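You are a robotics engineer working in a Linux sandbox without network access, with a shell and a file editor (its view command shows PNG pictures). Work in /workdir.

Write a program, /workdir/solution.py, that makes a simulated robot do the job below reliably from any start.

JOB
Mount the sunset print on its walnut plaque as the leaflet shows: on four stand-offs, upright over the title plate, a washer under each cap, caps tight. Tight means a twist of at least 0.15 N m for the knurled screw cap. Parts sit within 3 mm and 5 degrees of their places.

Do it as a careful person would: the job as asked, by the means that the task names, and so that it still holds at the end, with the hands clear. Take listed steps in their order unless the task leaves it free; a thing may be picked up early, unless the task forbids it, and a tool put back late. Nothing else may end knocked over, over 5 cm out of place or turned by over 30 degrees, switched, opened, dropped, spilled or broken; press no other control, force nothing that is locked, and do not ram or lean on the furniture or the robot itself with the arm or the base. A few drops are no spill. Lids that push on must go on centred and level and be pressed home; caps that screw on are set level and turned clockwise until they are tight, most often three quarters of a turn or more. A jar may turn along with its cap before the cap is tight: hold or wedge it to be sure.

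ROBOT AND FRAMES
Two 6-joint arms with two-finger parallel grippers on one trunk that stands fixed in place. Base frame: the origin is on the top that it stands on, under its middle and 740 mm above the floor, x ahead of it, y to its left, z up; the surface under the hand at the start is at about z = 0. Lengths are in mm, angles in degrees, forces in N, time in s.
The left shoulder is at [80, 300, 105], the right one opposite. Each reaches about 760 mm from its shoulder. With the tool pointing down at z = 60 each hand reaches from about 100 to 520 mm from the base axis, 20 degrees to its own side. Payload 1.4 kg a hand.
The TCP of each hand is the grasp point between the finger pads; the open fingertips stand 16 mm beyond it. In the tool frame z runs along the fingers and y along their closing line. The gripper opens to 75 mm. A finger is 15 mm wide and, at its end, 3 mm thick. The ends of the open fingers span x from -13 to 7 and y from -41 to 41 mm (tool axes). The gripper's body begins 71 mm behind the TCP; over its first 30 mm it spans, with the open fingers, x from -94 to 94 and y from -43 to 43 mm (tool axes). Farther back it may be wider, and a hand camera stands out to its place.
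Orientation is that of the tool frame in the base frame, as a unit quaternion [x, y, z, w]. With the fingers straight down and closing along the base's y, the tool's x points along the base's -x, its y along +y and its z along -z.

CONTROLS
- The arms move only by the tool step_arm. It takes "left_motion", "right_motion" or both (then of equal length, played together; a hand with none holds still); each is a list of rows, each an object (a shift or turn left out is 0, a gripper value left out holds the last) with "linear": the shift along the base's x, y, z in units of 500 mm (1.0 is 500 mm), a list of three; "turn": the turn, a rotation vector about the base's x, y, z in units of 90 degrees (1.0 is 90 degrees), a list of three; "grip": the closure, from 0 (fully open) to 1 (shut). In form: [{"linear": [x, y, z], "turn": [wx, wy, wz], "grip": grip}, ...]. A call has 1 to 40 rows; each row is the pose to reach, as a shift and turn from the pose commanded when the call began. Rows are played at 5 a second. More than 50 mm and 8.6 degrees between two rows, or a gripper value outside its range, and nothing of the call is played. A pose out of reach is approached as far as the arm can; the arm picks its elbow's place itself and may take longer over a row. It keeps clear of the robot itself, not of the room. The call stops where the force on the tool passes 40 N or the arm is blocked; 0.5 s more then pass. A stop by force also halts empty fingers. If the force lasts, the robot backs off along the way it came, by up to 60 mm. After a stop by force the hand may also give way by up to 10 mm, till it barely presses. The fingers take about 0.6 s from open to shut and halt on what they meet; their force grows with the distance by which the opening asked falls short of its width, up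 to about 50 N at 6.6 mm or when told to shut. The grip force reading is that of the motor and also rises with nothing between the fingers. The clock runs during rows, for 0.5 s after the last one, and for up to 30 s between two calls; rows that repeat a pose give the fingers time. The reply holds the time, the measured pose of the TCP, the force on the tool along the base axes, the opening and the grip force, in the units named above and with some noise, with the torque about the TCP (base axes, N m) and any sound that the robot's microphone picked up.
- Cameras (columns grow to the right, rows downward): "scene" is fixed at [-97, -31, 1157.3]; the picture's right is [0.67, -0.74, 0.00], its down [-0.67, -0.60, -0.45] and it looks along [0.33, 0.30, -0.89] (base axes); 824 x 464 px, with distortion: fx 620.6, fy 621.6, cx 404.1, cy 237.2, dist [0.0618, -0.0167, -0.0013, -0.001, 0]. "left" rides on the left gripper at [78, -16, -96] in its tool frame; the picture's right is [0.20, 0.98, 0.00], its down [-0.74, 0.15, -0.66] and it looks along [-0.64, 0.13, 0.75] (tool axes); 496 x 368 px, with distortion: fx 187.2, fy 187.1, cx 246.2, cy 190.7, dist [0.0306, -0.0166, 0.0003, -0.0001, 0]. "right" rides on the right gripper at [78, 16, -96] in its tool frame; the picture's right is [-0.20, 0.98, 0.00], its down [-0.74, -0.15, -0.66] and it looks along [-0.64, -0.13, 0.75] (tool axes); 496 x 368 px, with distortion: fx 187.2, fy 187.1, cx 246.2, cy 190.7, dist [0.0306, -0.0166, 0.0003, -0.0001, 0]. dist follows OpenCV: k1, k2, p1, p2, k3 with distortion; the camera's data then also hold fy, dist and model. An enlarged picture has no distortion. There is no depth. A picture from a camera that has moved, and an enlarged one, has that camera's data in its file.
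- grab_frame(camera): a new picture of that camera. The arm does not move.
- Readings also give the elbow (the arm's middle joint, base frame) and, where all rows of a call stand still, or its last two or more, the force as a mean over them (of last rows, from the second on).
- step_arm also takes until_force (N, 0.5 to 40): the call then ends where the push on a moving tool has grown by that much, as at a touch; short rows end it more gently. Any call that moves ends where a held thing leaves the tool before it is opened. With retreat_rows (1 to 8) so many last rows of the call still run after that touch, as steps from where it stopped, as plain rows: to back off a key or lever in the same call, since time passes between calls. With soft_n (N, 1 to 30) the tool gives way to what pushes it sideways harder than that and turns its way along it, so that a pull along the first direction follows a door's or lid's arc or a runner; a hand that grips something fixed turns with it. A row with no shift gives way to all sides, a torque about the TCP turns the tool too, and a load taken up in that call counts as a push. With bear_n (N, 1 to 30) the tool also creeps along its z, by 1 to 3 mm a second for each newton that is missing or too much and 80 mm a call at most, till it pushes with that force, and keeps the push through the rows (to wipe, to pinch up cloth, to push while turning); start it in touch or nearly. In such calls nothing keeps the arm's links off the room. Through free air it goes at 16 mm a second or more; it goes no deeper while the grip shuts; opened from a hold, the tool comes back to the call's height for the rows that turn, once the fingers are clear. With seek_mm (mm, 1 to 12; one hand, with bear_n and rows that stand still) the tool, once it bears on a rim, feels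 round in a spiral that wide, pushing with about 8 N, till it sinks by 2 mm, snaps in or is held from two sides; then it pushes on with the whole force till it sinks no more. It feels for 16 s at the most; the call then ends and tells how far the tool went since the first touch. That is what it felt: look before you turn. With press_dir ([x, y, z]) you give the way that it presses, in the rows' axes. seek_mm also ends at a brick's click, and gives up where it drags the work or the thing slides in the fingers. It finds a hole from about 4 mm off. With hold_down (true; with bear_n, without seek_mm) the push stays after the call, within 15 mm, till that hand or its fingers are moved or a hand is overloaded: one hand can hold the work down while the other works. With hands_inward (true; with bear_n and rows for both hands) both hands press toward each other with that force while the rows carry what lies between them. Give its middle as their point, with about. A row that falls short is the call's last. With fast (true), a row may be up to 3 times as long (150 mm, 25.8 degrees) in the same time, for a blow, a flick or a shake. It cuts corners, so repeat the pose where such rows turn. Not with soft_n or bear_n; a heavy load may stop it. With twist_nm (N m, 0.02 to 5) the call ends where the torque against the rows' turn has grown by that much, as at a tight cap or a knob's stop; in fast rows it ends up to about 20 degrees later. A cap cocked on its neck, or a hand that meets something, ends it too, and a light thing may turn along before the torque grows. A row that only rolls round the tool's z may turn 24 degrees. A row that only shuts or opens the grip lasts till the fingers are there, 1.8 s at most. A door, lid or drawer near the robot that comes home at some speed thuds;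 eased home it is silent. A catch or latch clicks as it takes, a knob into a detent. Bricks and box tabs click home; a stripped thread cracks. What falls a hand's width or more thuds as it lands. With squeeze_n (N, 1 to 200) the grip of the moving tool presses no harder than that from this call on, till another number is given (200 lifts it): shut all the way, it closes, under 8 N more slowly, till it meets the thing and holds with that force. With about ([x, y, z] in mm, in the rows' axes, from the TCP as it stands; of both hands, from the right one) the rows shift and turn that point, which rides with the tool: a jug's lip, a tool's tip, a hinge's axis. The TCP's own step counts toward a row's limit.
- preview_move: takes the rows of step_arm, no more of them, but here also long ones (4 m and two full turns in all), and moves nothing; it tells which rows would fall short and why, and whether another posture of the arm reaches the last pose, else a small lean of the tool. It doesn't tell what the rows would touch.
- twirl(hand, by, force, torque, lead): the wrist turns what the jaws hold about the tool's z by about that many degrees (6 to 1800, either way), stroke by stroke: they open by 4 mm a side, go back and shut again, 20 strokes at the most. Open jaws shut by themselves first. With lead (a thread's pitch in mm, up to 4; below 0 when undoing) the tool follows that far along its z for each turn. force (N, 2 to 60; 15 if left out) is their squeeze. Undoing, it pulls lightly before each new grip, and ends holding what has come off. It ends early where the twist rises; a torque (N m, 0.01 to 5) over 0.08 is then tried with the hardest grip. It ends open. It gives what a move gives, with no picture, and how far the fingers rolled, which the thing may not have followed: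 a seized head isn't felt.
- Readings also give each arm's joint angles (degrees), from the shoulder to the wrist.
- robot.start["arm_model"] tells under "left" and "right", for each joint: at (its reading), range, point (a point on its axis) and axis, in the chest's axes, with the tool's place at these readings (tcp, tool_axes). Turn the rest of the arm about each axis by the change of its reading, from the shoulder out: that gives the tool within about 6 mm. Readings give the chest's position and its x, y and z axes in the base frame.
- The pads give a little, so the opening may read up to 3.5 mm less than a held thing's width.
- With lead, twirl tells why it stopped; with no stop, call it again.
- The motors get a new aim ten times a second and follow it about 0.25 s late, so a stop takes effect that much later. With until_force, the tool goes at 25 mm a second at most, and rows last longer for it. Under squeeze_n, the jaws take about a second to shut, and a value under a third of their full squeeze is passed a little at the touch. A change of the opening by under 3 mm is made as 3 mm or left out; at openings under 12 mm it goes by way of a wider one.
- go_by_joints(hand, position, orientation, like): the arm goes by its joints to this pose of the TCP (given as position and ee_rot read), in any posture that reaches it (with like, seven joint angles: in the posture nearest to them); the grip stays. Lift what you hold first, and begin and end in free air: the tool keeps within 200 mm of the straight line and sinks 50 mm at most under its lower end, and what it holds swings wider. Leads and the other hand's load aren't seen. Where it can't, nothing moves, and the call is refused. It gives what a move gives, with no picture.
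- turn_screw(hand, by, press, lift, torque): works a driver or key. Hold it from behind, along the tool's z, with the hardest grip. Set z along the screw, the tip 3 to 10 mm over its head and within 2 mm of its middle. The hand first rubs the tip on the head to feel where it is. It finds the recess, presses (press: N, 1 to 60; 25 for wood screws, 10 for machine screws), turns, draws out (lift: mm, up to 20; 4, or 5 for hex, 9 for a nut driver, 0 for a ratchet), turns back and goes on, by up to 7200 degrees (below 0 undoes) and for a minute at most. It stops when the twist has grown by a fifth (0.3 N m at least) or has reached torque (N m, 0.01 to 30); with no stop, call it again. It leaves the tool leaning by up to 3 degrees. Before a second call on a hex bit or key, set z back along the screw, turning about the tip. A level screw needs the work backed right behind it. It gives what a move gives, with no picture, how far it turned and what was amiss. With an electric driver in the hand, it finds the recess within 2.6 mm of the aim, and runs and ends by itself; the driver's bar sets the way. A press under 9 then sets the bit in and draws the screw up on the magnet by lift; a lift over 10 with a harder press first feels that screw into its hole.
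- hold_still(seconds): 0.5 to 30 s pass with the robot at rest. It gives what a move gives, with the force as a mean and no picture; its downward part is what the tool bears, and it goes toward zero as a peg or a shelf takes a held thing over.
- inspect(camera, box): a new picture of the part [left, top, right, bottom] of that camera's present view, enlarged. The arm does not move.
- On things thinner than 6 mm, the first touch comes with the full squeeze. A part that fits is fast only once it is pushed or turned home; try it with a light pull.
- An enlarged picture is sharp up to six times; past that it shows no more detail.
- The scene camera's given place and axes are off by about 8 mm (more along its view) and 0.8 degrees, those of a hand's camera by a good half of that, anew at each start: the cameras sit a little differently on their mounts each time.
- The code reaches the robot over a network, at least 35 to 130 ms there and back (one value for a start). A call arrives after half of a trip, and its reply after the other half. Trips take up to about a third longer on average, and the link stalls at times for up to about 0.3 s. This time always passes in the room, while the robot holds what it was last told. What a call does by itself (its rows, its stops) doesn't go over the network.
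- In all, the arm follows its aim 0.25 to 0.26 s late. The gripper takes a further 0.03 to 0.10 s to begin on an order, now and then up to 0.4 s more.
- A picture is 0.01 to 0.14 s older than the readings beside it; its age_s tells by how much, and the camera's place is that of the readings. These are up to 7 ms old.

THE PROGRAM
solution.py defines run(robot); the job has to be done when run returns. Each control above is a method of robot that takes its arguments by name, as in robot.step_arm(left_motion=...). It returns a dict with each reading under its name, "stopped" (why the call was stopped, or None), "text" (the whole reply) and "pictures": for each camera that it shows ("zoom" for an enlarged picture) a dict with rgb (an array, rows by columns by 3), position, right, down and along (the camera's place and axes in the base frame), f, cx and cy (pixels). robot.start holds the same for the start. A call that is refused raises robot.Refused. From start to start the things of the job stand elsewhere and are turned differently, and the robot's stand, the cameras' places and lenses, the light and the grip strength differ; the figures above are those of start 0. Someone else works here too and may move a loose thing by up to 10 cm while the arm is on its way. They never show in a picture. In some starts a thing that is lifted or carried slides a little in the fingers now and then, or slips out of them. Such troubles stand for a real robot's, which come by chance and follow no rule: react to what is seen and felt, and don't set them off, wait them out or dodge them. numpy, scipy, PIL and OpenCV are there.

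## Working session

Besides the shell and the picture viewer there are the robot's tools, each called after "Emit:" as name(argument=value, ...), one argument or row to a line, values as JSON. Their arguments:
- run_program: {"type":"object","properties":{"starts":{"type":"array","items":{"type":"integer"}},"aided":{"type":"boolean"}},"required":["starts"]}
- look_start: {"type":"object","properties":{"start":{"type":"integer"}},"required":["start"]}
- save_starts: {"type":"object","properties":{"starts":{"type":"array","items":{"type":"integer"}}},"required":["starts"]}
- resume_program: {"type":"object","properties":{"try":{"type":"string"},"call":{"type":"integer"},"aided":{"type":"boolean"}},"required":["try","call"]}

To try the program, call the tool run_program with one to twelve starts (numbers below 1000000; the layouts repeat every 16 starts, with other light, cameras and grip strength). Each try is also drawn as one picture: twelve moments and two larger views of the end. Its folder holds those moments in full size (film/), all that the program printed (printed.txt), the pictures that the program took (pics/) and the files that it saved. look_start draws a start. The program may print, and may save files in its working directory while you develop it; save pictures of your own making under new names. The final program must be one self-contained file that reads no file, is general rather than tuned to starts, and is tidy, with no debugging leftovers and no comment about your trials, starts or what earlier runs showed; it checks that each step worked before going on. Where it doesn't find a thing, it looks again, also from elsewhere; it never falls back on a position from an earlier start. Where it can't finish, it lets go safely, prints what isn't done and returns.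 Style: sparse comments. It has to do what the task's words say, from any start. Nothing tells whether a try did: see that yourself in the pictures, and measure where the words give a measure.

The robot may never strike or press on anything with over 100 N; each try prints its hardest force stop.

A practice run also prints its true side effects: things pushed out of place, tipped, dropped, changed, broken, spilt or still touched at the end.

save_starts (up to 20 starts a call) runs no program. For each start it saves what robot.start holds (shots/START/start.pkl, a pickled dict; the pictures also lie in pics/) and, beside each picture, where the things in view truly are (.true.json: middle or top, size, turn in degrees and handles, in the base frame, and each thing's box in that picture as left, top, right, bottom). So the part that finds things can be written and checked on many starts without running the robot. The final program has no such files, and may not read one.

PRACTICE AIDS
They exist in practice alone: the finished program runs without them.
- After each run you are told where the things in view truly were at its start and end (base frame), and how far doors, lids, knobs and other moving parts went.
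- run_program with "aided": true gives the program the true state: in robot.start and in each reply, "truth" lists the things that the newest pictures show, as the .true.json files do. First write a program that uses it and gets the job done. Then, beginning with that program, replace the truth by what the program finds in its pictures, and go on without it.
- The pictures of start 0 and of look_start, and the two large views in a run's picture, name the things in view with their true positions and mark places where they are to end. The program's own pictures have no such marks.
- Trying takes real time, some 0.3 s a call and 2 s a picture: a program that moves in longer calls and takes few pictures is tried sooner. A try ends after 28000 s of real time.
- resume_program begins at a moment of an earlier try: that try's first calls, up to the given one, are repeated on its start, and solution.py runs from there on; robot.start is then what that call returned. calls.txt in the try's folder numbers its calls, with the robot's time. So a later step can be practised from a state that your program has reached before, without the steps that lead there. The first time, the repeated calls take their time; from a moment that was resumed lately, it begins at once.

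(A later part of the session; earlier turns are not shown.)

```bash
cd /workdir && cat src/find.py src/parts.py src/room.py
```

```text
class Map:
    """A grid over the table."""

    def __init__(self, step, x=(-40, 760), y=(-800, 1200)):
        self.step, self.origin = step, vec(x[0], y[0])
        self.xy = np.stack(np.meshgrid(np.arange(*x, step), np.arange(*y, step), indexing='ij'), -1)

    def seen(self, view, z):
        """The picture laid on the level z, and how well each cell is seen."""
        P = np.dstack([self.xy, np.full(self.xy.shape[:2], z)])
        px, way = view.project(P), unit(view.T[:3, 3] - P)
        blur = max(.5, .35 * self.step * view.f[0] / 300)
        return sample(cv2.GaussianBlur(view.img, (0, 0), blur), px), view.clear(px) * soft(way[..., 2], .3, 1.) ** 2

    def evidence(self, views, z, tests):
        total, weight = np.zeros((len(tests),) + self.xy.shape[:2]), .02
        for view in views:
            c, w = self.seen(view, z)
            total += [(2 * test(c) - 1) * w for test in tests]
            weight = weight + w
        return dict(zip(tests, (total / weight).astype(np.float32)))

    def read(self, values, P):
        at = (P[..., :2] - self.origin) / self.step
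        return ndimage.map_coordinates(values, np.moveaxis(at, -1, 0), order=1, mode='nearest')


def within(P, size, grow=0.):
    return (np.abs(P[..., :2]) < size[:2] + grow).all(-1)


def plaque_pattern(P, mounted):
    inner, title = within(P, PLAQUE, -6), within(P - (0, -74.7, 0), vec(40., 9.))
    sheet = within(P - SEAT, PRINT, 4) & mounted
    return {is_walnut: inner * ~title * ~sheet - 1. * (within(P, PLAQUE, 26) & ~within(P, PLAQUE, 8)),
            is_sky: 4. * title + sheet * (P[..., 1] > 20), is_hills: 1. * sheet * (P[..., 1] < 0)}


def board_pattern(P):
    return {is_pine: within(P, BOARD, -6) - 1. * (within(P, BOARD, 26) & ~within(P, BOARD, 8))}


def print_pattern(P):
    inner, outer = within(P, PRINT, -5), within(P, PRINT, 24) & ~within(P, PRINT, 8)
    return {is_hills: inner * (P[..., 1] < -10) - .5 * outer, is_sky: inner * (P[..., 1] > 10) - .5 * outer,
            is_table: .4 * outer}


def overlay(values, kernel):
    return cv2.filter2D(values, -1, kernel.astype(np.float32), borderType=cv2.BORDER_CONSTANT)


def matches(views, pattern, z, yaws=None, count=3):
    """The likeliest places (x, y, yaw) of a pattern of colours, with their scores."""
    grid, patch = Map(8), Map(8, (-184, 185), (-184, 185))
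    P = np.dstack([patch.xy, 0 * patch.xy[..., 0]])
    maps = grid.evidence(views, z, list(pattern(P)))
    yaws, scores = np.arange(-180, 180, 8) if yaws is None else yaws, []
    for yaw in yaws:
        kernels = pattern(P @ rz(yaw))
        scores.append(sum(1.6 * overlay(maps[t], k) - .6 * overlay(np.abs(maps[t]), np.abs(k)) for t, k in kernels.items())
                      / sum(np.abs(k).sum() for k in kernels.values()))
    scores, out = np.array(scores), []
    for _ in range(count):
        k, i, j = np.unravel_index(scores.argmax(), scores.shape)
        out.append((vec(*grid.xy[i, j], yaws[k]), scores[k, i, j]))
        near = np.linalg.norm(grid.xy - grid.xy[i, j], axis=-1) < 70
        scores[(np.abs(wrap(yaws - yaws[k])) < 50)[:, None, None] & near] = -1
    return out


class Thing:
    """A large flat thing whose place the belief keeps."""

    def __init__(self, belief, model, pattern, z, top):
        self.belief, self.model, self.pattern, self.z, self.top = belief, model, pattern, z, top
        self.uses = self.at = belief.add(np.zeros(3), np.ones(3))
        self.known = False

    def pose(self, x=None):
        px, py, yaw = (self.belief.x if x is None else x)[self.at]
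        return pose(rz(yaw), (px, py, self.z))

    def measure(self, view, close=None, start=None):
        """Fits the thing in this picture and in an enlarged one from the same place."""
        source, belief = view.source, self.belief
        source.place(view)
        eye, T0, at = view.T, self.pose(), np.union1d(source.at, self.uses)

        def appears(x):
            return eye @ inv(source.camera(view, x)) @ self.pose(x)

        way = gap(T0, eye)[:3]
        swing = np.block([[np.eye(3), np.cross(np.eye(3), way).T * np.pi / 180], [np.zeros((3, 3)), np.eye(3)]])
        play = swing * source.shake(view) ** 2 @ swing.T + np.pad(np.outer(way, way), (0, 3)) * .0015 ** 2
        cov = belief.spread(lambda x: gap(appears(x), T0), at) + play
        wide = 2.5 * Fit(T0, cov).spread(vec(80., 60., 0.)) * view.f[0] / max(eye[2, 3] - self.top, .6 * np.linalg.norm(way))
        fit = track([view], self.model, T0, cov, [r for r in (32, 20, 12, 7) if r < 1.6 * wide] + [4, 2], start)
        if close is not None:
            close.T = view.T
            fit = track([view, close], self.model, T0, cov, (5, 3, 2), fit.T)
        fit.view, fit.appears, fit.play, fit.at = view, appears, play, at
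        return fit

    def shown(self, view):
        """How many points of its edges this picture should show, those seen aslant counting less."""
        rim = app(self.pose(), np.concatenate([e.P for e in self.model(app(inv(self.pose()), view.T[:3, 3]), None)]))
        return (view.clear(view.project(rim)) * unit(view.T[:3, 3] - rim)[:, 2]).sum()

    def accept(self, fit, share=.55):
        """Learns from a fit, unless it is poor or too far from what is believed."""
        if fit.hits() < 30 or fit.share() < share:
            return False
        blur = np.linalg.inv(fit.info + 1e-6 * np.eye(6))
        return self.belief.learn(lambda x: gap(fit.appears(x), fit.T) - blur @ fit.pull, fit.at, blur + fit.play, 40.) < 40.

    def watch(self, view, close=None):
        """Learns from this picture if it shows the thing. Gives the fit or None."""
        fit = self.measure(view, close)
        return fit if self.accept(fit) else None

    def find(self, views):
        """Searches these pictures for the thing. Once known, it is not expected to have turned far."""
        belief, best = self.belief, None
        saved, yaw = (belief.x.copy(), belief.P.copy()), belief.x[self.at[2]]
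        for view in views:
            view.source.place(view)
        for place, score in matches(views, self.pattern, self.top, np.arange(-44, 45, 8) + yaw if self.known else None):
            if score < .25:
                break
            belief.reset(self.at, place, (15., 15., 8.))
            for view in sorted(views, key=self.shown, reverse=True)[:2]:
                fit = self.measure(view)
                fit.worth = fit.hits() * fit.share() ** 2 * score
                sure = fit.share() > .6 and fit.hits() > 50 and fit.spread(vec(80., 60., 0.)) < 4
                if sure and (best is None or fit.worth > best[0].worth):
                    best = fit, place
        if best:
            belief.reset(self.at, best[1], (40., 40., 20.))
        if best is None or not self.accept(best[0]):
            belief.x, belief.P = saved
            return False
        self.known = True
        for view in views:
            if view is not best[0].view:
                self.watch(view)
        return True


def face_edge(a, b):
    return soft(np.linalg.norm(np.log((a + 10.) / (b + 10.)), axis=-1), .08, .25) * soft(is_table(a), .9, .5)


def hole_edge(a, b):
    return differ(a, b) * soft(light(b) - light(a), .05, .3)


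def flank_edge(a, b):
    return soft(np.linalg.norm(np.log((a + 10.) / (b + 10.)), axis=-1), .03, .14)


def black_edge(a, b):
    bluer = soft(tint(b)[1] - tint(a)[1], .04, .15) * is_hills(b)
    return np.maximum(soft(light(b) - light(a), .04, .25), bluer) * soft(a.max(-1), 125, 100)


class Kind:
    """A round part. Its frame has z along the axis and the origin in its middle."""

    def __init__(self, name, radius, height, hole, face=None):
        self.name, self.radius, self.height, self.hole, self.face = name, radius, height, hole, face

    def model(self, eye, view):
        out, half = [], self.height / 2
        rim, dark = circle(48), self is WASHER
        toward = rim @ eye - self.radius > 0
        for end in (1, -1):
            closed = self.face is not None and end > 0
            radius, z = self.face if closed else (self.radius, half)
            shown = end * eye[2] > half
            e = Edges(radius * rim + (0, 0, end * z), end * np.cross(UP, rim) * (1 if shown else -1),
                      black_edge if dark else face_edge if abs(eye[2]) < 60 or shown else flank_edge, 0., .5)
            if not shown:
                e.D = -e.D * np.sign((np.cross(e.D, eye - e.P) @ UP) * -end)[:, None]
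            out.append(e if shown and not dark else e.only(~toward if shown else toward))
            if shown and not closed:
                out.append(Edges(self.hole * circle(20) + (0, 0, end * half), end * np.cross(UP, circle(20)),
                                 flank_edge if dark else hole_edge, 0., .5))
        if np.hypot(*eye[:2]) > 2 * self.radius and not dark:
            low, high = vec(0, 0, 1.5 - half), vec(0, 0, half - (1.5 if self.face is None else 3.))
            out += [line(a, b, flank_edge, 1.5, r=self.radius, sigma=.5) for a, b in ((low, high), (high, low))]
        return out

    def hull(self, grow=0.):
        return np.concatenate([(self.radius + grow) * circle(12) + (0, 0, s * (self.height / 2 + grow)) for s in (-1, 1)])

    def level(self, axis):
        """How high the middle lies over its support."""
        return abs(axis[2]) * self.height / 2 + self.radius * math.sqrt(max(0., 1 - axis[2] ** 2))


BARREL, WASHER, CAP = Kind('barrel', 10.5, 19., 3.5), Kind('washer', 10.5, 3., 3.25), Kind('cap', 11., 12., 3., (10.2, 5.4))


def along(axis, p):
    """A pose at p with its z along this axis."""
    turn = np.cross(UP, axis)
    angle = math.degrees(math.atan2(np.linalg.norm(turn), axis[2]))
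    return pose(rotv(angle * unit(turn + (1e-9, 0, 0))), p)


def examine(view, px, ground, kinds):
    """Tries the ways in which a part could lie at this pixel. Gives the best fit, with its kind."""
    def attempt(kind, tilt, bearing, mm, deg):
        axis = rz(bearing) @ ry(tilt) @ UP
        z = ground + kind.level(axis)
        face = axis * math.copysign(kind.height / 2, axis[2]) * (tilt != 90)
        T = along(axis, view.on_plane(px, z + face[2]) - face)
        zoom = view.f[0] / np.linalg.norm(T[:3, 3] - view.T[:3, 3])
        fit = track([view], kind.model, T, doubt((4., 4., mm), deg), (3.5 * zoom, 1.6 * zoom, 4, 2.5))
        fit.kind, fit.worth = kind, fit.share() * soft(fit.hits(), 10, 40) - .03 * (tilt > 0)
        return fit

    fits = [attempt(kind, 0, 0, 1., 1.5) for kind in kinds]
    if max(f.worth for f in fits) < .85:
        for kind in kinds:
            fits += [attempt(kind, 25, bearing, 1.5, 8.) for bearing in range(0, 360, 60)]
            if kind is not WASHER:
                fits += [attempt(kind, 90, b, 1., (1.5, 1.5, 15.)) for b in range(0, 360 if kind is CAP else 180, 23)]
            if kind is CAP:
                fits.append(attempt(kind, 180, 0, 1., 1.5))
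    return sorted(fits, key=lambda f: -f.worth)


def band(values, step, inner, outer):
    """Means over a ring round every cell."""
    n = int(outer / step) + 1
    r = step * np.hypot(*np.mgrid[-n:n + 1, -n:n + 1])
    kernel = (soft(r, outer + step / 2, outer - step / 2) * soft(r, inner - step / 2, inner + step / 2)).astype(np.float32)
    return cv2.filter2D(values.astype(np.float32), -1, kernel / kernel.sum())


def discs(view, z=17., middle=None, span=360.):
    """Round tops of a part's size in a picture: kind, pixel and score of each."""
    step = 1.5
    x, y = view.T[:2, 3] if middle is None else middle[:2]
    grid = Map(step, (x - span, x + span), (y - span, y + span))
    c, weight = grid.seen(view, z)
    shown = weight > .03
    whole = (band(shown, step, -9, 9.) > .97) & (band(shown, step, 13., 19.) > .6)
    steel, black, lit = is_steel(c), is_black(c), light(c)

    def around(values):
        return band(values * shown, step, 13.5, 19.) / np.maximum(band(shown, step, 13.5, 19.), .1)

    hole = band(lit, step, 5., 8.5) - band(lit, step, -9, 2.2)
    ground = np.maximum.reduce([is_table(c), is_pine(c), is_walnut(c), is_hills(c)])
    scores = (band(steel, step, 4.5, 9.) - around(steel)) * soft(around(ground), .3, .7), \
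        (band(black, step, 4.5, 9.) - around(black)) * soft(around(ground), .2, .6)
    out = []
    for dark, score in enumerate(scores):
        score = cv2.GaussianBlur(score, (0, 0), .8) * whole
        for i, j in zip(*np.nonzero((score > .35) & (score == ndimage.maximum_filter(score, 15)))):
            near = hole[max(i - 2, 0):i + 3, max(j - 2, 0):j + 3].max()
            kind = WASHER if dark else BARREL if near > .25 else CAP
            out.append((kind, view.project(vec(*grid.xy[i, j], z)), score[i, j], weight[i, j], near))
    return out


def rounds(view, top, span):
    """Pixels where a close picture shows a round outline of a part's size, the clearest first."""
    grid = Map(1, (top[0] - span, top[0] + span), (top[1] - span, top[1] + span))
    c, weight = grid.seen(view, top[2])
    c, score = np.log(c + 10.), 0.
    for d in circle(24):
        (a, seen), (b, _) = ((np.roll(c, shift, (0, 1)), np.roll(weight, shift, (0, 1)))
                             for shift in (np.round(-r * d[:2]).astype(int) for r in (8.3, 12.2)))
        score = score + soft(np.linalg.norm(a - b, axis=-1), .05, .22) * (seen > 0) / 24
    score = cv2.GaussianBlur(score * (weight > 0), (0, 0), .8)[12:-12, 12:-12]
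    peaks = np.argwhere((score > .45) & (score == ndimage.maximum_filter(score, 11)))
    return [view.project(vec(*grid.xy[i + 12, j + 12], top[2])) for i, j in sorted(peaks, key=lambda at: -score[tuple(at)])]


@functools.cache
def hand_points(sign, width):
    """Balls (x, y, z, radius) that stand for the camera, the wrist and the hand, in the tool frame."""
    side = 16. * sign
    out = [(76, side, -114, 18), (80, side, -100, 16), (-44, 0, -125, 35), (-44, 0, -166, 36)]
    out += [(x, side * (x + 20) / 100, -122, 9) for x in (5, 25, 45)]
    out += [(x, y, z, 14) for x in (-79, -56, -33, -10) for y in (-31, 0, 31) for z in (-80, -92)]
    for z, far, thick in ((16, -5, 2.5), (8, -14.5, 3), (0, -20, 4.2), (-15, -30, 6.5), (-30, -40, 12), (-45, -50, 18),
                          (-62, -62, 26)):
        out += [(x, s * (width / 2 + y), z, 0) for x in np.linspace(far, 7 - .06 * z, 3 if z > -20 else 5)
                for y in (0, thick) for s in (-1, 1)]
    return vec(*out)


@functools.cache
def hand_faces(width):
    return [ConvexHull(hull).equations for hull in hand_hulls(width)]


def arm_points(arm, path, width, hold=None):
    """For each of these joint angles: balls on the hand and forearm, how far the hand is from its own arm, the tool's pose."""
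    hand, errors = hand_points(arm.chain.sign, round(width)), arm.belief.x[arm.at]
    if hold:
        hand = np.r_[hand, np.pad(hold.points(), ((0, 0), (0, 1)))]
    F = np.array([arm.chain.frames(q + errors[3:9]) for q in path])
    F[..., :3, 3] += errors[:3]
    P = hand[:, :3] @ F[:, 6, :3, :3].transpose(0, 2, 1) + F[:, 6, None, :3, 3]
    base, shoulder, elbow, wrist = np.moveaxis(F[:, :4, None, :3, 3], 1, 0)

    def off(P, a, b):
        s = np.clip(((P - a) * (b - a)).sum(-1) / ((b - a) ** 2).sum(-1), 0, 1)
        return np.linalg.norm(P - a - s[..., None] * (b - a), axis=-1)

    own = np.minimum(off(P, shoulder, elbow) - 47, off(P, base - 105 * UP, base - 30 * UP) - 45) - hand[:, 3]
    own = np.minimum(own.min(1), off(P[:, :2], wrist, elbow + 60 * F[:, 2, None, :3, 2]).min(1) - 52)
    P = np.concatenate([P, wrist + (elbow - wrist) * np.linspace(0, .75, 4)[:, None]], 1)
    return np.dstack([P, np.broadcast_to(np.r_[hand[:, 3], 44, 38, 38, 38], P.shape[:2])]), own, F[:, 6]


def arm_hulls(arm, q, width):
    """Convex sets of points round the links, the hand and the camera."""
    errors, tool = arm.belief.x[arm.at], arm.tool(q)
    joints = [F[:3, 3] + errors[:3] for F in arm.chain.frames(q + errors[3:9])]
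    wrist, lens = app(tool, (-44., 0., -120.)), (tool @ arm.lens())[:3, 3]
    links = [(joints[0] - 80 * UP, joints[1], 48), (*joints[1:3], 48), (*joints[2:4], 46), (joints[3], joints[4], 42),
             (joints[4], wrist, 36), (wrist, lens, 12), (lens, lens, 24)]
    ball = unit(vec(*(d for d in itertools.product((-1, 0, 1), repeat=3) if any(d))))
    return [app(tool, hull) for hull in hand_hulls(width)] + [np.r_[a + r * ball, b + r * ball] for a, b, r in links]


class Room:
    """What the arms must keep clear of."""
    TRUNK, CLUTTER = (0., 0., 48., 900.), 32.
    HAND = (-5., 0., -5., 35.), (-40., 0., -70., 72.), (-44., 0., -150., 45.), (70., 0., -108., 40.)

    def __init__(self):
        self.grid, self.explained = Map(8), False
        self.blocks, self.posts, self.balls = [], [], []

    def chart(self, views):
        """Where the top is bare, where things stand on it, and where it ends at the wall and the leaflets."""
        grid, bare = self.grid, 0
        for view in views:
            view.source.place(view)
            c, weight = grid.seen(view, 0.)
            bare = bare + np.array([weight * is_table(c), weight])
        x, y = grid.xy[..., 0], grid.xy[..., 1]
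        bare = ndimage.binary_opening((bare[0] > .3 * bare[1]) & (bare[1] > .002), np.ones((2, 2)))
        self.wall = y[0][bare[(x[:, 0] > 80) & (x[:, 0] < 640)].sum(0) > 6].max()
        for T, size, _ in self.blocks:
            self.explained |= within(app(inv(T), np.dstack([grid.xy, 0 * x])), size, 30)
        for px, py, r, top in self.posts:
            self.explained |= np.hypot(x - px, y - py) < r + 18 + top / 3 * (top < 100)
        bare |= self.explained
        tall = ndimage.binary_opening(~bare, np.ones((9, 9)), border_value=1) & (x > 400) & (y < self.wall - 30)
        self.fronts = ndimage.minimum_filter1d(np.where(tall, x, 720.).min(0), 5)
        self.open = ndimage.distance_transform_edt(bare | ~ndimage.binary_opening(~bare, np.ones((2, 2)))) * grid.step - 8

    def front(self, y):
        return np.interp(y, self.grid.xy[0, :, 1], self.fronts)

    def distance(self, P):
        """How far each ball is from the nearest thing; tall things count as 12 mm nearer."""
        x, y, z, r = np.moveaxis(P, -1, 0)
        d = np.minimum(self.wall - y, (self.front(y) + z / 2 - x) * .89) - 12
        d = np.minimum(d, np.maximum(self.grid.read(self.open, P), z - self.CLUTTER))
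        for T, size, low in self.blocks:
            out = np.abs(app(inv(T), P[..., :3])[..., :2]) - size[:2]
            out = np.concatenate([out, np.maximum(z - size[2], low - z)[..., None]], -1)
            d = np.minimum(d, np.linalg.norm(np.maximum(out, 0), axis=-1) + np.minimum(out.max(-1), 0))
        for px, py, radius, top in [self.TRUNK, *self.posts]:
            side, over = np.hypot(x - px, y - py) - radius - 12 * (top > 100), z - top
            d = np.minimum(d, np.hypot(np.maximum(side, 0), np.maximum(over, 0)) + np.minimum(np.maximum(side, over), 0))
        for *centre, radius in self.balls:
            d = np.minimum(d, np.linalg.norm(P[..., :3] - centre, axis=-1) - radius - 12)
        return d - r

    def clearance(self, arm, path, width, hold=None):
        """The least distance kept at each of these joint angles. Only the fingers may come down to the table."""
        P, own, tools = arm_points(arm, path, width, hold)
        d = np.minimum(self.distance(P), np.where(P[..., 3] > 0, P[..., 2] - P[..., 3], 8 * P[..., 2] + 8))
        d = np.minimum(d.min(1), own)
        pins = vec(*((x, y, top - low) for x, y, r, top in self.posts if r < 5 for low in (2, 9, 16)))
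        if len(pins):
            pins = (pins - tools[:, None, :3, 3]) @ tools[:, :3, :3]
            for faces in hand_faces(round(width)) + ([ConvexHull(hold.points()).equations] if hold else []):
                d = np.minimum(d, (pins @ faces[:, :3].T + faces[:, 3]).max(2).min(1) - 3)
        return d

    def passes(self, arm, path, width, margin):
        """Whether a path in the joints keeps the margin, or near its ends what they keep."""
        dense = np.concatenate([np.linspace(a, b, int(np.abs(a - b).max() / 2) + 2) for a, b in zip(path, path[1:])])
        d = self.clearance(arm, dense, width, arm.hold)
        tips = np.array([arm.chain.fk(q)[:3, 3] for q in dense])
        need = [min(d[i], margin) - 1 + .15 * np.linalg.norm(tips - tips[i], axis=1) for i in (0, -1)]
        return d[-1] > 0 and (d >= np.minimum(np.minimum(*need), margin)).all()

    def route(self, arm, start, goal, width, margin=12.):
        """A clear path in the joints, or None."""
        def raised(q, by):
            return [q for q in [leaning(arm, shifted(arm.tool(q), by * UP))] if q is not None]

        def tucked(q):
            return [vec(q[0], 8., 84., 78., .5 * q[4], q[5])]

        choices = [([], []), (raised(start, 45), []), ([], raised(goal, 45)), (raised(start, 45), raised(goal, 45)),
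                   (raised(start, 90), raised(goal, 90))]
        choices += [(a + tucked(start), tucked(goal) + b) for a, b in choices[3:]]
        for a, b in choices:
            if self.passes(arm, [start, *a, *b, goal], width, margin):
                return [*a, *b, goal]
        rng = np.random.default_rng(0)
        for _ in range(60):
            a, b = choices[rng.integers(len(choices))]
            via = (start + goal) / 2 + rng.normal(0, 1, 6) * (15, 15, 20, 20, 25, 25) - (0, 10, 0, 0, 0, 0)
            if arm.chain.room(via) > 2 and self.passes(arm, [start, *a[:1], via, *b[:1], goal], width, margin):
                return [*a[:1], via, *b[:1], goal]
        return None


def leaning(arm, T, room=2.5):
    """Joint angles for this pose, the fingers swung outward as far as that takes."""
    across = np.cross(unit((T[:3, 3] - arm.chain.base) * [1, 1, 0]), UP)
    for lean in range(0, 49, 4):
        q = arm.solve(pose(rotv(lean * across) @ T[:3, :3], T[:3, 3]))
        if arm.chain.room(q) > room:
            return q
    return None
```

```bash
cd /workdir && cat src/scene.py
```

```text
class Overhead:
    """The fixed camera."""

    def __init__(self, robot, belief, arms):
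        self.robot, self.belief, self.arms = robot, belief, arms
        self.at = belief.add(np.zeros(6), np.r_[[9.] * 3, [.8] * 3])
        self.given = View(robot.start['pictures']['scene'])

    def camera(self, view=None, x=None):
        return moved(self.given.T, (self.belief.x if x is None else x)[self.at])

    def shake(self, view):
        return np.r_[[.1] * 3, [.005] * 3]

    def place(self, view):
        view.T = self.camera()

    def picture(self, name, **args):
        pic, = getattr(self.robot, name)(camera='scene', **args)['pictures'].values()
        view = View(pic, self.given.gain)
        view.source = self
        self.place(view)
        return view.covered([hull for arm in self.arms for hull in arm_hulls(arm, arm.q, arm.width)])

    def look(self):
        return self.picture('grab_frame')

    def zoom(self, point, span):
        return self.picture('inspect', box=self.given.box(app(inv(self.camera()), point), span))


class Part:
    """A small part as last seen: its middle, and how often and how well it has shown as each kind."""

    def __init__(self, middle):
        self.middle, self.axis, self.votes, self.weight = middle, UP, {}, 0.
        self.examined, self.snags = False, 0

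    @property
    def kind(self):
        return max(self.votes, key=self.votes.get)

    def post(self):
        leans = abs(self.axis[2]) < .97
        return *self.middle[:2], 11. + 3 * leans, self.middle[2] + max(self.kind.height / 2, 11 * leans)


class Scene:
    """Both arms, and what they have seen."""

    def __init__(self, robot):
        self.robot, self.belief, self.room = robot, Belief(), Room()
        self.left, self.right = self.arms = [Arm(robot, side, self.belief) for side in ('left', 'right')]
        self.overhead = Overhead(robot, self.belief, self.arms)
        self.plaque = Thing(self.belief, self.plaque_model, self.plaque_pattern, 0., PLAQUE[2])
        self.board = Thing(self.belief, board_model, board_pattern, 0., BOARD[2])
        self.print = Thing(self.belief, print_model, print_pattern, PRINT[2], PRINT[2])
        self.things = [self.plaque, self.board, self.print]
        self.stack, self.mounted, self.rest = [PLAQUE[2]] * 4, False, None
        self.parts, self.views, self.parked = [], {arm: [arm.wide] for arm in self.arms}, set()
        self.searches = 0
        self.chart()

    def plaque_model(self, eye, view):
        return plaque_model(eye, view, self.stack, self.mounted)

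    def plaque_pattern(self, P):
        return plaque_pattern(P, self.mounted)

    def other(self, arm):
        return self.right if arm is self.left else self.left

    def holder(self):
        return next((arm for arm in self.arms if arm.hold), None)

    def stud(self, k):
        return app(self.plaque.pose(), STUDS[k])

    def pins(self):
        return app(self.board.pose(), [(x, y, 0.) for x in (-78, -26, 26, 78) for y in (-58, 58)])

    def stacks(self):
        """The posts that the parts on the studs make."""
        return [(*self.stud(k)[:2], 11., z) for k, z in enumerate(self.stack) if z > PLAQUE[2]]

    def furnish(self, arm=None, spare=None, idle=True):
        """Tells the room what stands in it, but for what stands at the spare place."""
        blocks, posts = [], [(*a.chain.base[:2], 50., 450.) for a in self.arms if a is not arm]
        if self.plaque.known:
            blocks.append((self.plaque.pose(), PLAQUE, -1.))
            posts += [(*self.stud(k)[:2], 3., STUDS[k, 2]) for k in range(4)] + self.stacks()
        if self.mounted:
            blocks.append((self.plaque.pose() @ pose(p=SEAT), PRINT - UP, -1.))
        if self.board.known:
            blocks.append((self.board.pose(), BOARD, -1.))
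            posts += [(*p[:2], 3., 21.) for p in self.pins()]
        if self.rest is not None:
            blocks.append((self.rest, REST + (3., 3., 0.), -1.))
        if self.print.known and self.print in self.things:
            blocks.append((self.print.pose(), PRINT, -1.))
        posts += [part.post() for part in self.parts]
        others = [other for other in self.arms if idle and arm not in (None, other)]
        self.room.balls = [p for other in others for p in arm_points(other, [other.q], other.width)[0][0][::-1][:4]]
        self.room.balls += [(*app(other.tool(), p[:3]), p[3]) for other in others for p in Room.HAND]
        self.room.blocks = blocks
        self.room.posts = [p for p in posts if spare is None or math.dist(p[:2], spare[:2]) > 5]

    def chart(self):
        self.furnish()
        self.room.chart([view for views in self.views.values() for view in views])

    def support(self, p):
        """The height of what lies under this point."""
        self.furnish()
        return max([size[2] for T, size, _ in self.room.blocks if within(app(inv(T), p), size)], default=0.)

    def strain(self, arm, tools, width, least=1.):
        """A cost for coming near to joint limits and things in these poses; infinite if they can't be taken."""
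        path = []
        for T in tools:
            path.append(arm.solve(T))
            if arm.chain.room(path[-1]) < 3:
                return np.inf
        room, clear = min(map(arm.chain.room, path)), self.room.clearance(arm, path, width).min()
        return np.inf if clear < least else (max(0., 9 - room) / 5) ** 2 + (max(0., 7 - clear) / 4) ** 2

    def travel(self, arm, goal, width=None):
        width = arm.width if width is None else width
        self.furnish(arm)
        path = None if goal is None else self.room.route(arm, arm.q, goal, max(width, arm.width))
        if path is None:
            raise Setback('no clear path')
        self.parked.discard(arm)
        arm.follow(path, **({} if arm.hold else {'grip': width}))
        if np.abs(arm.q - goal).max() > 4:
            print('  astray', arm.q - goal)  #D
            arm.settle()
            arm.follow([goal])

    def park(self, arm):
        """Folds the arm away to its own side."""
        away = -arm.chain.sign
        for bearing in (75., 50., 25., 0.) * (arm not in self.parked):
            goal = vec(bearing * away, -10., 98., 80., 0., 60. * away)
            self.furnish(arm)
            if self.room.clearance(arm, [goal], arm.width, arm.hold)[0] > 20 * (bearing > 0):
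                self.travel(arm, goal)
                self.parked.add(arm)
                break

    def survey(self, arm, bearings=(5, -25, -55, 0, 32, 60), reach=330):
        """Sweeps the hand's camera over the table, from the middle outward as far as the wall allows."""
        away, views = -arm.chain.sign, []
        for bearing in bearings:
            if bearing:
                bearing *= away
                goal = leaning(arm, pose(down(bearing - 90 * away, -25), rz(bearing) @ vec(reach, 0, 40) + arm.chain.base))
                self.furnish(arm)
                width = arm.width if arm.hold else 0.
                if goal is None or self.room.clearance(arm, [goal], width, arm.hold)[0] < 12:
                    continue
                self.travel(arm, goal, width)
                views.append(arm.look())
            if bearing * away >= 0 and len(views) > 1:
                self.take_in(arm, views)
        self.take_in(arm, views)
        self.list_parts(views)
        self.chart()
        return views

    def search(self, arms=None):
        """Surveys the table again, each time from other places."""
        self.searches += 1
        print('search', self.searches)  #D
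        aside, reach = ((0, 330), (12, 270), (-12, 390))[self.searches % 3]
        for arm in self.arms:
            self.lift(arm)
        views = []
        for arm in arms or self.arms:
            self.park(self.other(arm))
            views += self.survey(arm, [bearing + aside for bearing in (5, -25, -55, 32, 60)], reach)
        return views

    def regard(self, arm, point, distance):
        """Takes the hand's camera to a new place from which it looks down on this point."""
        self.park(self.other(arm))
        self.furnish(arm)
        ahead, now = app(arm.lens(), distance * unit(vec(0., -.25, 1.))), heading(-arm.tool()[:3, 0])
        for yaw, lean in sorted(itertools.product(range(0, 360, 20), (-20., 0., 20., 35.)),
                                key=lambda way: abs(abs(wrap(way[0] - now)) - 50) + 2 * way[1]):
            goal = arm.solve(pose(down(yaw, lean), point - down(yaw, lean) @ ahead))
            if arm.chain.room(goal) > 6 and self.room.clearance(arm, [goal], arm.width)[0] > 12:
                return self.travel(arm, goal)
        raise Setback('there is no place to look from')

    def find_plaque(self, arm):
        if not self.plaque.find([self.overhead.look(), arm.wide]):
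            self.search([a for a in self.arms if not isinstance(a.hold, Sheet)])

    def sight(self, arm, k):
        """Learns where the hand stands to this stud. Gives a close picture of the stud."""
        before = self.stud(k)
        self.belief.loosen(self.plaque.at, NUDGE)
        wide, close = arm.look(), arm.zoom(before - 6 * UP, 90)
        fit = self.follow(self.plaque, wide, close)
        print('    plaque', fit and (round(fit.share(), 2), int(fit.hits())), self.stud(k) - before, self.belief.x[arm.at[21:]])  #D
        if fit is None:
            arm.robot.stash('lost', wide, plaque=self.plaque.pose(), stack=list(self.stack), mounted=self.mounted)  #D
            self.find_plaque(arm)
        if fit is None or np.linalg.norm(self.stud(k) - before) > 8:
            raise Setback('the plaque is not where it was')
        arm.place(close)
        return close

    def lift(self, arm):
        """Takes a hand that is down among the things out of them."""
        if arm not in self.parked and arm.tool()[2, 3] < 70:
            if not arm.hold and arm.width > 5:
                arm.grip(max(arm.width, OPEN), 3)
            arm.follow([leaning(arm, shifted(arm.tool(), h * UP), 0.) for h in (10, 20, 35)], 12.)

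    def recover(self):
        """Lifts the hands clear after a setback, and looks for a part that has left the fingers."""
        for arm in self.arms:
            lost = isinstance(arm.hold, Hold) and arm.width < arm.hold.kind.radius
            if lost:
                arm.hold = None
            self.lift(arm)
            if lost:
                self.search([arm])

    def take_in(self, arm, views):
        fresh = [view for view in views if view not in self.views[arm]]
        if len(self.views[arm]) == 1:
            arm.find_fingers(self.views[arm] + views)
        self.views[arm] += fresh
        for thing in self.things:
            if thing.known:
                for view in sorted(fresh, key=thing.shown, reverse=True):
                    self.follow(thing, view)
            elif fresh:
                thing.find(views)
        self.chart()

    def follow(self, thing, view, close=None):
        """Learns from a picture where a thing lies, also if it has been moved. Gives the fit or None."""
        view.source.place(view)
        fit = thing.watch(view, close)
        if fit is None and thing.shown(view) > 45:
            before = thing.pose()  #D
            if thing.find([view]):
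                print('  found anew', thing.top, gap(thing.pose(), before))  #D
                return thing.watch(view, close)
        return fit

    def list_parts(self, views):
        """Adds the loose parts that these pictures show."""
        for view in views:
            view.source.place(view)
            view = view.covered([np.r_[r * circle(8) + (x, y, PLAQUE[2]), r * circle(8) + (x, y, z)]
                                 for x, y, r, z in self.stacks()])
            for kind, px, score, weight, _ in discs(view):
                top = view.on_plane(px, 17.)
                middle = view.on_plane(px, self.ground(kind, top) + kind.height) - UP * kind.height / 2
                on_base = any(within(middle - arm.chain.base, vec(45., 105.)) for arm in self.arms)
                if score < .7 or on_base or middle[0] > self.room.front(middle[1]) + 10:
                    continue
                part = next((p for p in self.parts if np.linalg.norm((p.middle - middle)[:2]) < 15), None)
                if part is None:
                    self.parts.append(part := Part(middle))
                part.votes[kind] = part.votes.get(kind, 0.) + score ** 4 * math.sqrt(weight)
                if weight * score > part.weight:
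                    part.middle, part.weight = middle, weight * score
        self.parts = [part for part in self.parts if max(part.votes.values()) > .2]

    def ground(self, kind, p):
        """The height at which a part would rest here."""
        pinned = kind is WASHER and self.board.known and np.linalg.norm((self.pins() - p)[:, :2], axis=1).min() < 9
        return 17. if pinned else self.support(p)
```

```bash
cd /workdir && cat src/hands.py src/caps.py src/job.py
```

```text
PAD, TIPS, OPEN, LEAN = vec(-1., 0., 11.), vec((5., 0., 16.), (-5., 0., 16.), (-14.6, 0., 8.)), 40., 33.


class Hold:
    """A round part in the fingers: its middle in the tool frame, and the lean of the tool that sets it upright."""

    def __init__(self, kind, T):
        axis = T[:3, 2] * (-1 if kind is not CAP and T[2, 2] > 0 else 1)
        self.kind, self.middle, self.lean = kind, T[:3, 3], math.degrees(math.atan2(-axis[0], -axis[2]))
        self.taken, self.snags, self.weight = self.held(), 0, .35 * (kind is not WASHER)

    def held(self):
        return pose(down(0, self.lean).T, self.middle)

    def points(self):
        return app(self.held(), self.kind.hull())

    def foot(self):
        return app(self.held(), (0., 0., -self.kind.height / 2))

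    def tool(self, foot, yaw, lean=None):
        """The tool's pose that puts the part's foot here."""
        R = down(yaw, self.lean if lean is None else lean)
        return pose(R, foot - R @ self.foot())

    def measure(self, arm, view):
        """Finds in a picture how the part sits in the fingers."""
        arm.place(view)
        view = view.bare().covered(arm.hulls(), .2)
        view.T = arm.lens()
        for loose in (1., 3.):
            fit = track([view], self.kind.model, self.taken, doubt(vec(2.5, 1., 1.) * loose, vec(.5, .7 * loose ** 2, .5)),
                        (14 * loose, 14, 7, 3, 2), self.held())
            if fit.share() > .6:
                now = Hold(self.kind, fit.T)
                self.middle, self.lean = now.middle, now.lean
                break
        print(f'    held {fit.share():.2f}', self.middle, self.middle - self.taken[:3, 3], f'{self.lean:.1f}')  #D


def grasps(part, ground):
    """Tool poses that would hold a part by its flanks, each with a cost."""
    upright, flat = abs(part.axis[2]) > .985, part.kind is WASHER
    tilt = math.degrees(math.acos(np.clip(part.axis[2], -1, 1)))
    for k, yaw in enumerate(np.arange(0., 360., 15.) if upright else heading(part.axis) + vec(0., 180.)):
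        match = [] if upright or tilt > LEAN + 4 else [tilt if k else -tilt]
        for lean in [0., 12., -12., 22., -22., LEAN, -LEAN] + match:
            R = down(yaw, lean)
            p = part.middle + part.axis * (part.axis[2] > .5) * (not flat) - R @ PAD
            lift = max(0., ground + (.2 if flat else 2.5) - (TIPS @ R.T + p)[:, 2].min())
            for extra in (0., 3.)[:2 - flat]:
                yield (lean / 24) ** 2 + ((lift + extra) / 3.5) ** 2, pose(R, p + UP * (lift + extra))


class Hardware:
    """Brings the small parts of one kind to the studs."""

    def __init__(self, scene, kind):
        self.scene, self.kind, self.studs, self.placed = scene, kind, [0, 1, 2, 3], None

    def step(self):
        """Does what comes next. Tells whether every stud has its part."""
        arm = self.scene.holder()
        if self.placed:
            self.check(*self.placed)
            self.placed = None
        elif arm is None:
            self.pick()
        else:
            _, k, yaw = self.seating(arm, arm.hold)
            arm.hold.snags += 1
            if k is None or arm.hold.snags > 3:
                self.set_down(arm)
            else:
                self.seat(arm, k, yaw)
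                self.release(arm, k)
        return not self.studs and not self.placed

    def release(self, arm, k):
        self.studs.remove(k)
        self.scene.stack[k] += self.kind.height
        self.placed = arm, k
        self.let_go(arm)

    def recover(self):
        self.scene.recover()

    def give_up(self):
        if arm := self.scene.holder():
            self.set_down(arm)

    def seating(self, arm, hold):
        """The cheapest way to put a part that is held like this on a stud: cost, stud and yaw."""
        scene, best = self.scene, (np.inf, None, None)
        for k in self.studs * (-LEAN - 4 < hold.lean < 26):
            top = scene.stud(k)
            scene.furnish(arm, top, idle=False)
            for yaw in range(0, 360, 15):
                tools = [hold.tool(vec(*top[:2], z), yaw) for z in (self.drop(hold, k), top[2] + 18)]
                if (q := arm.solve(tools[0])) is not None:
                    cost = .4 - .4 * math.cos(math.radians(yaw - heading(scene.plaque.pose()[:3, 3] - top)))
                    cost += (hold.lean / 24) ** 2 + abs(abs(q[5]) - 65) / 90
                    if cost < best[0]:
                        best = min(best, (cost + scene.strain(arm, tools, OPEN), k, yaw), key=lambda b: b[0])
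        return best

    def drop(self, hold, k):
        """The height of the part's foot at which it is let go."""
        tips = ((TIPS - hold.foot()) @ down(0, hold.lean).T)[:, 2].min()
        under = SEAT[2] if self.kind is not BARREL else PLAQUE[2]
        return 46.5 if self.kind is CAP else max(self.scene.stack[k] + 3.5, under + 2. - tips)

    def plan(self, parts, arms):
        """The cheapest grasp of one of these parts, counting what must follow: cost, arm, part and tool pose."""
        scene, best, seats = self.scene, (np.inf, None, None, None), {}
        for part, arm in itertools.product(parts, arms):
            for cost, T in sorted(grasps(part, scene.support(part.middle)), key=lambda g: g[0]):
                q = arm.solve(T)
                if arm.chain.room(q) < 3 or (cost := cost + np.abs(q - arm.q).max() / 150 + 3 * part.snags) > best[0]:
                    continue
                hold = Hold(self.kind, inv(T) @ along(part.axis, part.middle))
                if (key := (arm, round(hold.lean / 3))) not in seats:
                    seats[key] = min(self.seating(arm, hold)[0], 4.5 + max(0., abs(hold.lean) - LEAN) / 8)
                if (cost := cost + seats[key]) < best[0]:
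                    scene.furnish(arm, part.middle, idle=False)
                    cost += scene.strain(arm, [shifted(T, h * UP) for h in (0, 12, 25)], OPEN)
                    best = min(best, (cost, arm, part, T), key=lambda b: b[0])
        return best

    def above(self, arm, T):
        """Joint angles from which to look at a grasp before making it."""
        return leaning(arm, shifted(T, 45 * UP))

    def pick(self):
        scene = self.scene
        parts = [part for part in scene.parts if part.kind is self.kind and part.votes[self.kind] > .45]
        cost, arm, part, T = self.plan(parts, scene.arms)
        if part is None:
            parts = [part for part in scene.parts if not part.examined and (part.kind is WASHER) == (self.kind is WASHER)]
            cost, arm, part, T = self.plan(parts, scene.arms)
        if part is None:
            scene.search()
            raise Setback(f'no {self.kind.name} can be seen and reached')
        print('pick', self.kind.name, arm.side, part.middle, f'{cost:.1f} of {len(parts)}')  #D
        part.snags += 1
        scene.park(scene.other(arm))
        for _ in range(3):
            scene.travel(arm, self.above(arm, T), OPEN)
            if not self.examine(arm, part):
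                return
            before, T = T, self.plan([part], [arm])[3]
            if T is None:
                raise Setback('a part cannot be grasped')
            if stride(T, before) < 30:
                break
        arm.slide(shifted(T, 22 * UP), within=2.5)
        arm.slide(T, within=1.5)
        arm.grip(0., 6, squeeze_n=20)
        print(f'  shut {arm.width:.1f}', gap(arm.tool(), T), arm.force)  #D
        if abs(arm.width + 1 - 2 * self.kind.radius) > 2.5:
            arm.grip(OPEN)
            raise Setback('the fingers missed the ' + self.kind.name)
        held = inv(arm.tool()) @ along(part.axis, part.middle)
        arm.hold = Hold(self.kind, shifted(held, (0., -held[1, 3], 0.)))
        scene.parts.remove(part)
        arm.slide(shifted(arm.tool(), 18 * UP))
        arm.follow([self.above(arm, T)], 20.)

    def examine(self, arm, part):
        """Takes a close look at where and how a part lies. Tells whether it is of the right kind."""
        scene, kind = self.scene, self.kind
        wide = arm.look()
        for thing in scene.things:
            scene.follow(thing, wide)
        close, best = arm.zoom(part.middle, 75), None
        top, ground = part.middle + UP * kind.height / 2, scene.ground(kind, part.middle)
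        for px in rounds(close, top, 34)[:2] + [close.project(top)]:
            fit = examine(close, px, ground, [WASHER] if kind is WASHER else [BARREL, CAP])[0]
            best = fit if best is None or fit.worth > best.worth else best
            if best.worth > .8:
                break
        print(f'  seen {best.kind.name} {best.worth:.2f}', best.T[:3, 3] - part.middle, best.T[:3, 2])  #D
        arm.robot.stash('examine', close, T=best.T, kind=best.kind.name)  #D
        if best.worth < .62:
            scene.parts.remove(part)
            scene.list_parts([wide])
            raise Setback(f'the {kind.name} is not where it was')
        part.middle, part.axis, part.weight = best.T[:3, 3], best.T[:3, 2], 9.
        part.votes, part.examined = {best.kind: 9.}, True
        if best.kind is not CAP and part.axis[2] < 0:
            part.axis = -part.axis
        scene.list_parts([wide])
        part.snags -= best.kind is not kind
        return best.kind is kind

    def spots(self, arm):
        """Free places on the table, those handiest for the arm at the plaque first."""
        scene = self.scene
        scene.furnish()
        middle = scene.plaque.pose()[:3, 3]
        near = min(scene.arms, key=lambda a: np.linalg.norm(a.chain.base - middle))
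        P = Map(16, (90, 560), (-500, 800)).xy.reshape(-1, 2)
        free = scene.room.distance(np.pad(P, ((0, 0), (0, 2))) + (0, 0, 2, 0))
        cost = sum((np.maximum(np.abs(np.linalg.norm(P - a.chain.base[:2], axis=1) - 300) - 110, 0) / 40) ** 2 for a in (near, arm))
        cost += np.linalg.norm(P - arm.tool()[:2, 3], axis=1) / 300 + np.maximum(70 - free, 0) / 10
        return P[np.argsort(cost + 99 * (free < 30))[:60:3]]

    def set_down(self, arm):
        """Stands the held part on the table as upright as can be, to take it again in a better way."""
        scene, hold, best = self.scene, arm.hold, (np.inf, None, None)
        for n, spot in enumerate(self.spots(arm)):
            scene.furnish(arm, idle=False)
            for yaw, lean in itertools.product(range(0, 360, 30), {np.clip(hold.lean, -m, m) for m in (22., LEAN, 42.)}):
                R = down(yaw, lean)
                low = min((hold.points() @ R.T)[:, 2].min() - 1., (TIPS @ R.T)[:, 2].min() - 1.5)
                T = pose(R, vec(*(spot - (R @ hold.middle)[:2]), -low))
                if (cost := n / 6 + ((hold.lean - lean) / 14) ** 2) < best[0]:
                    cost += scene.strain(arm, [T, shifted(T, 30 * UP)], OPEN)
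                    best = min(best, (cost, T, hold.lean - lean), key=lambda b: b[0])
        _, T, tilt = best
        if T is None:
            raise Setback('there is no room to set a part down')
        print('set down', app(T, hold.middle), tilt)  #D
        scene.travel(arm, self.above(arm, T))
        arm.slide(shifted(T, 12 * UP), within=2.)
        arm.slide(T, within=1.5)
        part = Part(app(arm.tool(), hold.middle))
        part.middle[2], part.votes = self.kind.height / 2, {self.kind: 9.}
        self.let_go(arm)
        scene.parts.append(part)

    def let_go(self, arm):
        arm.hold = None
        arm.grip(OPEN, 3)
        T = arm.tool()
        arm.slide(shifted(T, 20 * UP))
        arm.follow([self.above(arm, T)], 20.)

    def sight(self, arm, k):
        """Looks at the stud and the held part."""
        if arm.width < self.kind.radius:
            raise Setback(f'the {self.kind.name} has left the fingers')
        close = self.scene.sight(arm, k)
        arm.hold.measure(arm, close)
        arm.robot.stash('sight', close, H=arm.hold.held(), kind=self.kind.name, k=k, stack=list(self.scene.stack), mounted=self.scene.mounted, plaque=self.scene.plaque.pose())  #D
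        print('    miss', arm.misses(arm.hold.foot()[None], self.scene.stud(k))[0])  #D

    def seat(self, arm, k, yaw):
        scene, hold = self.scene, arm.hold
        print('seat', k, yaw, f'{hold.lean:.1f}')  #D
        scene.travel(arm, arm.solve(hold.tool(scene.stud(k) + 18 * UP, yaw)))
        self.sight(arm, k)
        for trial in (0., 0., 1.2, -1.2):
            aside = rz(yaw) @ vec(trial, 0, 0)
            arm.slide(hold.tool(scene.stud(k) + 5 * UP, yaw), within=2.)
            for _ in range(3):
                arm.line_up(hold.foot()[None], scene.stud(k) + aside, 4.5, .45)
                self.sight(arm, k)
                if np.linalg.norm(arm.misses(hold.foot()[None], scene.stud(k) + aside)[0, :2]) < .6:
                    break
            top = scene.stud(k)
            for depth in (6.5, 9.):
                arm.dip(hold.foot(), top[2] - depth)
                z = app(arm.tool(), hold.foot())[2]
                print(f'  dip {top[2] - z:.1f}', arm.aim - arm.q, arm.force)  #D
                if z < top[2] - 4.2:
                    if z > self.drop(hold, k) + 2:
                        arm.slide(hold.tool(vec(*top[:2], self.drop(hold, k)), yaw), 6.)
                    return
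            arm.dip(hold.foot(), top[2] + 5.)
        raise Setback(f'the {self.kind.name} does not go on the stud')

    def height(self, arm, k, close, z, play):
        """How high the middle of the part on this stud is, about z; None if the picture shows no such part."""
        T = pose(p=vec(*self.scene.stud(k)[:2], z))
        fit = track([close], self.kind.model, T, doubt(play, 1.), (20, 10, 5, 2))
        arm.robot.stash('check', close, T=fit.T, kind=self.kind.name)  #D
        print(f'  check {fit.share():.2f} {fit.hits()} z {fit.T[2, 3]:.1f}', gap(fit.T, T))  #D
        return fit.T[2, 3] if fit.share() > .5 and np.linalg.norm(gap(fit.T, T)[:2]) < 4 else None

    def check(self, arm, k):
        """Makes sure that the part has come to rest on its stud, if need be from a second place."""
        scene, z = self.scene, self.scene.stack[k] - self.kind.height / 2
        near = np.linalg.norm(arm.tool()[:3, 3] - scene.stud(k)) < 70
        if not near or self.height(arm, k, arm.zoom(scene.stud(k), 75), z, (1.5, 1.5, .7)) is None:
            scene.regard(arm, scene.stud(k), 165.)
            if self.height(arm, k, scene.sight(arm, k), z, (1., 1., .7)) is None:
                self.missing(arm, k, z - self.kind.height / 2)

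    def missing(self, arm, k, stack):
        self.studs.append(k)
        self.scene.stack[k], self.placed = stack, None
        self.scene.search([arm])
        raise Setback(f'the {self.kind.name} is not on its stud')


class Caps(Hardware):
    """Sets the caps on the studs and screws them down."""
    START, HOME, WIDE, THREAD, TWIST = 52.6, 49., 34., 1300., .25

    def __init__(self, scene):
        super().__init__(scene, CAP)
        self.turned, self.first = 0., None

    def release(self, arm, k):
        self.turned, self.first = 0., None
        self.scene.stack[k] = self.START - CAP.height / 2
        super().release(arm, k)

    def around(self, k, yaw, lean=0., z=51.5):
        R = down(yaw, lean)
        return pose(R, vec(*self.scene.stud(k)[:2], z) - R @ PAD)

    def arc(self, arm, k, lean):
        """The longest run of yaws, clockwise, through which this arm can turn the cap."""
        self.scene.furnish(arm, self.scene.stud(k), idle=False)
        best, run, roll = [], [], None
        for yaw in range(720, 0, -10):
            T = self.around(k, yaw, lean)
            if self.scene.strain(arm, [T], self.WIDE, 4.) > 1.2:
                run = []
                continue
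            roll, last = arm.solve(T)[5], roll
            run = (run if run and abs(roll - last) < 40 else []) + [yaw]
            best = max(best, run, key=len)
        spare = max(0, len(best) - 21) // 2
        return best[spare:spare + 21]

    def swing(self, arm, k, lean, start, end, z, pace, **options):
        """Turns the hand about the stud."""
        yaws = np.linspace(start, end, int(abs(end - start) / 2.5) + 2)
        arm.follow([arm.solve(self.around(k, yaw, lean, z)) for yaw in yaws], pace, **options)

    def stroke(self, arm, k, lean, start, end, hard):
        """Grips the cap, turns it and goes back. A light grip slips on a seated cap; a hard one is stopped by the twist."""
        arm.grip(0., 5, squeeze_n=200 if hard else 20)
        if abs(arm.width + 1 - 2 * CAP.radius) > 3:
            raise Setback('the fingers missed the cap')
        resisted = False
        try:
            self.swing(arm, k, lean, start, end, 50., *((18.,) if hard else (85.,)), **({'twist_nm': self.TWIST} if hard else {'fast': True}))
        except Stopped as why:
            print('   stop:', why)  #D
            resisted = True
        turned = (start - heading(-arm.tool()[:3, 0]) + 30) % 360 - 30
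        print(f'  stroke {hard} w {arm.width:.1f} turned {turned:.0f} of {self.turned:.0f}', arm.aim - arm.q, arm.force, arm.torque, app(arm.tool(), PAD) - self.scene.stud(k))  #D
        self.turned += turned
        arm.grip(self.WIDE, 3)
        self.swing(arm, k, lean, start - turned, start, 51.5, 85., fast=True)
        return resisted and hard

    def level(self, arm, k):
        z = self.height(arm, k, self.scene.sight(arm, k), self.START - 3.6 * min(1., self.turned / self.THREAD), (.6, .6, 3.))
        self.first = self.first or z
        return z

    def check(self, arm, k):
        """Turns the cap until it is tight and has come down."""
        scene = self.scene
        ways = [(arm, lean, self.arc(arm, k, lean)) for arm in scene.arms for lean in (0., 12., -12.)]
        arm, lean, yaws = max(ways, key=lambda w: min(len(w[2]), 15) - abs(w[1]) / 3 - 2 * (w[0] in scene.parked))
        print('tighten', k, arm.side, lean, yaws[:1], len(yaws))  #D
        if len(yaws) < 4:
            raise Setback('there is no room to turn a cap')
        scene.park(scene.other(arm))
        scene.travel(arm, leaning(arm, self.around(k, yaws[0], lean, 85.)), self.WIDE)
        seen, self.first = self.level(arm, k), self.first
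        arm.slide(self.around(k, yaws[0], lean), within=1.5)
        if self.level(arm, k) is None and seen is None:
            self.missing(arm, k, SEAT[2] + WASHER.height)
        for n in itertools.count(1):
            if self.turned > 2 * self.THREAD:
                raise Setback('a cap does not get tight')
            if EXPERIMENT and self.turned > 1500 and len(self.studs) == 3: experiment(self, arm, k, lean, yaws[0]); self.turned = 1499.  #D
            hard = self.turned > self.THREAD
            hard = hard and not (EXPERIMENT and len(self.studs) == 3 and self.turned != 1499.)  #D
            tight = self.stroke(arm, k, lean, yaws[0], max(yaws[-1], yaws[0] - 100) if hard else yaws[-1], hard)
            if tight or n % 3 == 0:
                z = self.level(arm, k)
                if tight and z and (z < self.first - 2 or z < self.HOME + 1.5):
                    break
            arm.slide(self.around(k, yaws[0], lean), within=2.)
        scene.stack[k] = self.HOME + CAP.height / 2
        arm.slide(shifted(arm.tool(), 30 * UP))


class Survey:
    """Finds the plaque, the print, the board and the small parts."""

    def __init__(self, scene):
        self.scene, self.todo = scene, list(scene.arms)

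    def step(self):
        scene = self.scene
        if self.todo:
            scene.survey(self.todo[0])
            scene.park(self.todo.pop(0))
            return False
        if not (scene.plaque.known and scene.print.known):
            scene.search()
            raise Setback('the plaque or the print is not to be seen')
        scene.rest = shifted(scene.print.pose(), -PRINT[2] * UP)
        view = scene.overhead.look()
        for thing in sorted(scene.things, key=lambda thing: -thing.known * thing.shown(view)):
            if thing.known:
                fit = thing.watch(view)
                print('  overhead', thing.top, scene.belief.x[thing.at], fit and (round(fit.share(), 2), int(fit.hits())))  #D
        print('  parts', [(p.kind.name[0], *p.middle[:2].round().astype(int).tolist(), round(float(max(p.votes.values())), 1)) for p in scene.parts], 'wall', scene.room.wall)  #D
        return True

    def recover(self):
        self.scene.recover()

    def give_up(self):
        pass


def carry_out(stage, setbacks=10):
    """Runs a stage to its end. Gives the last setback if it cannot be finished."""
    trouble, last = False, 'too many tries'
    for _ in range(60):
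        try:
            if trouble:
                trouble = False
                stage.recover()
            stage.scene.robot.checkpoint(type(stage).__name__, STATE)  #D
            if stage.step():
                return None
        except (Setback, stage.scene.robot.Refused) as why:
            trouble, last, setbacks = True, why, setbacks - 1
            print('SETBACK', why, traceback.extract_tb(why.__traceback__)[1:][-3:] and [f.name for f in traceback.extract_tb(why.__traceback__)[1:]])  #D
            if setbacks < 0:
                break
    return last


def finish(scene, stages):
    global STATE  #D
    STATE = scene, stages  #D
    while stages and not (why := carry_out(stages[0][1])):
        stages.pop(0)
        if len(stages) < UNTIL: return  #D
    if stages:
        print(f'Not done: {", ".join(name for name, _ in stages)} ({why}).')
        with contextlib.suppress(Setback, scene.robot.Refused):
            stages[0][1].recover()
        with contextlib.suppress(Setback, scene.robot.Refused):
            stages[0][1].give_up()
    for arm in scene.arms:
        with contextlib.suppress(Setback, scene.robot.Refused):
            scene.lift(arm)
            scene.park(arm)


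def run(robot):
    scene = Scene(robot)
    finish(scene, [('finding the parts', Survey(scene)), ('the stand-offs', Hardware(scene, BARREL)),
                   ('the print', Mounting(scene)), ('the washers', Hardware(scene, WASHER)), ('the caps', Caps(scene))])
```

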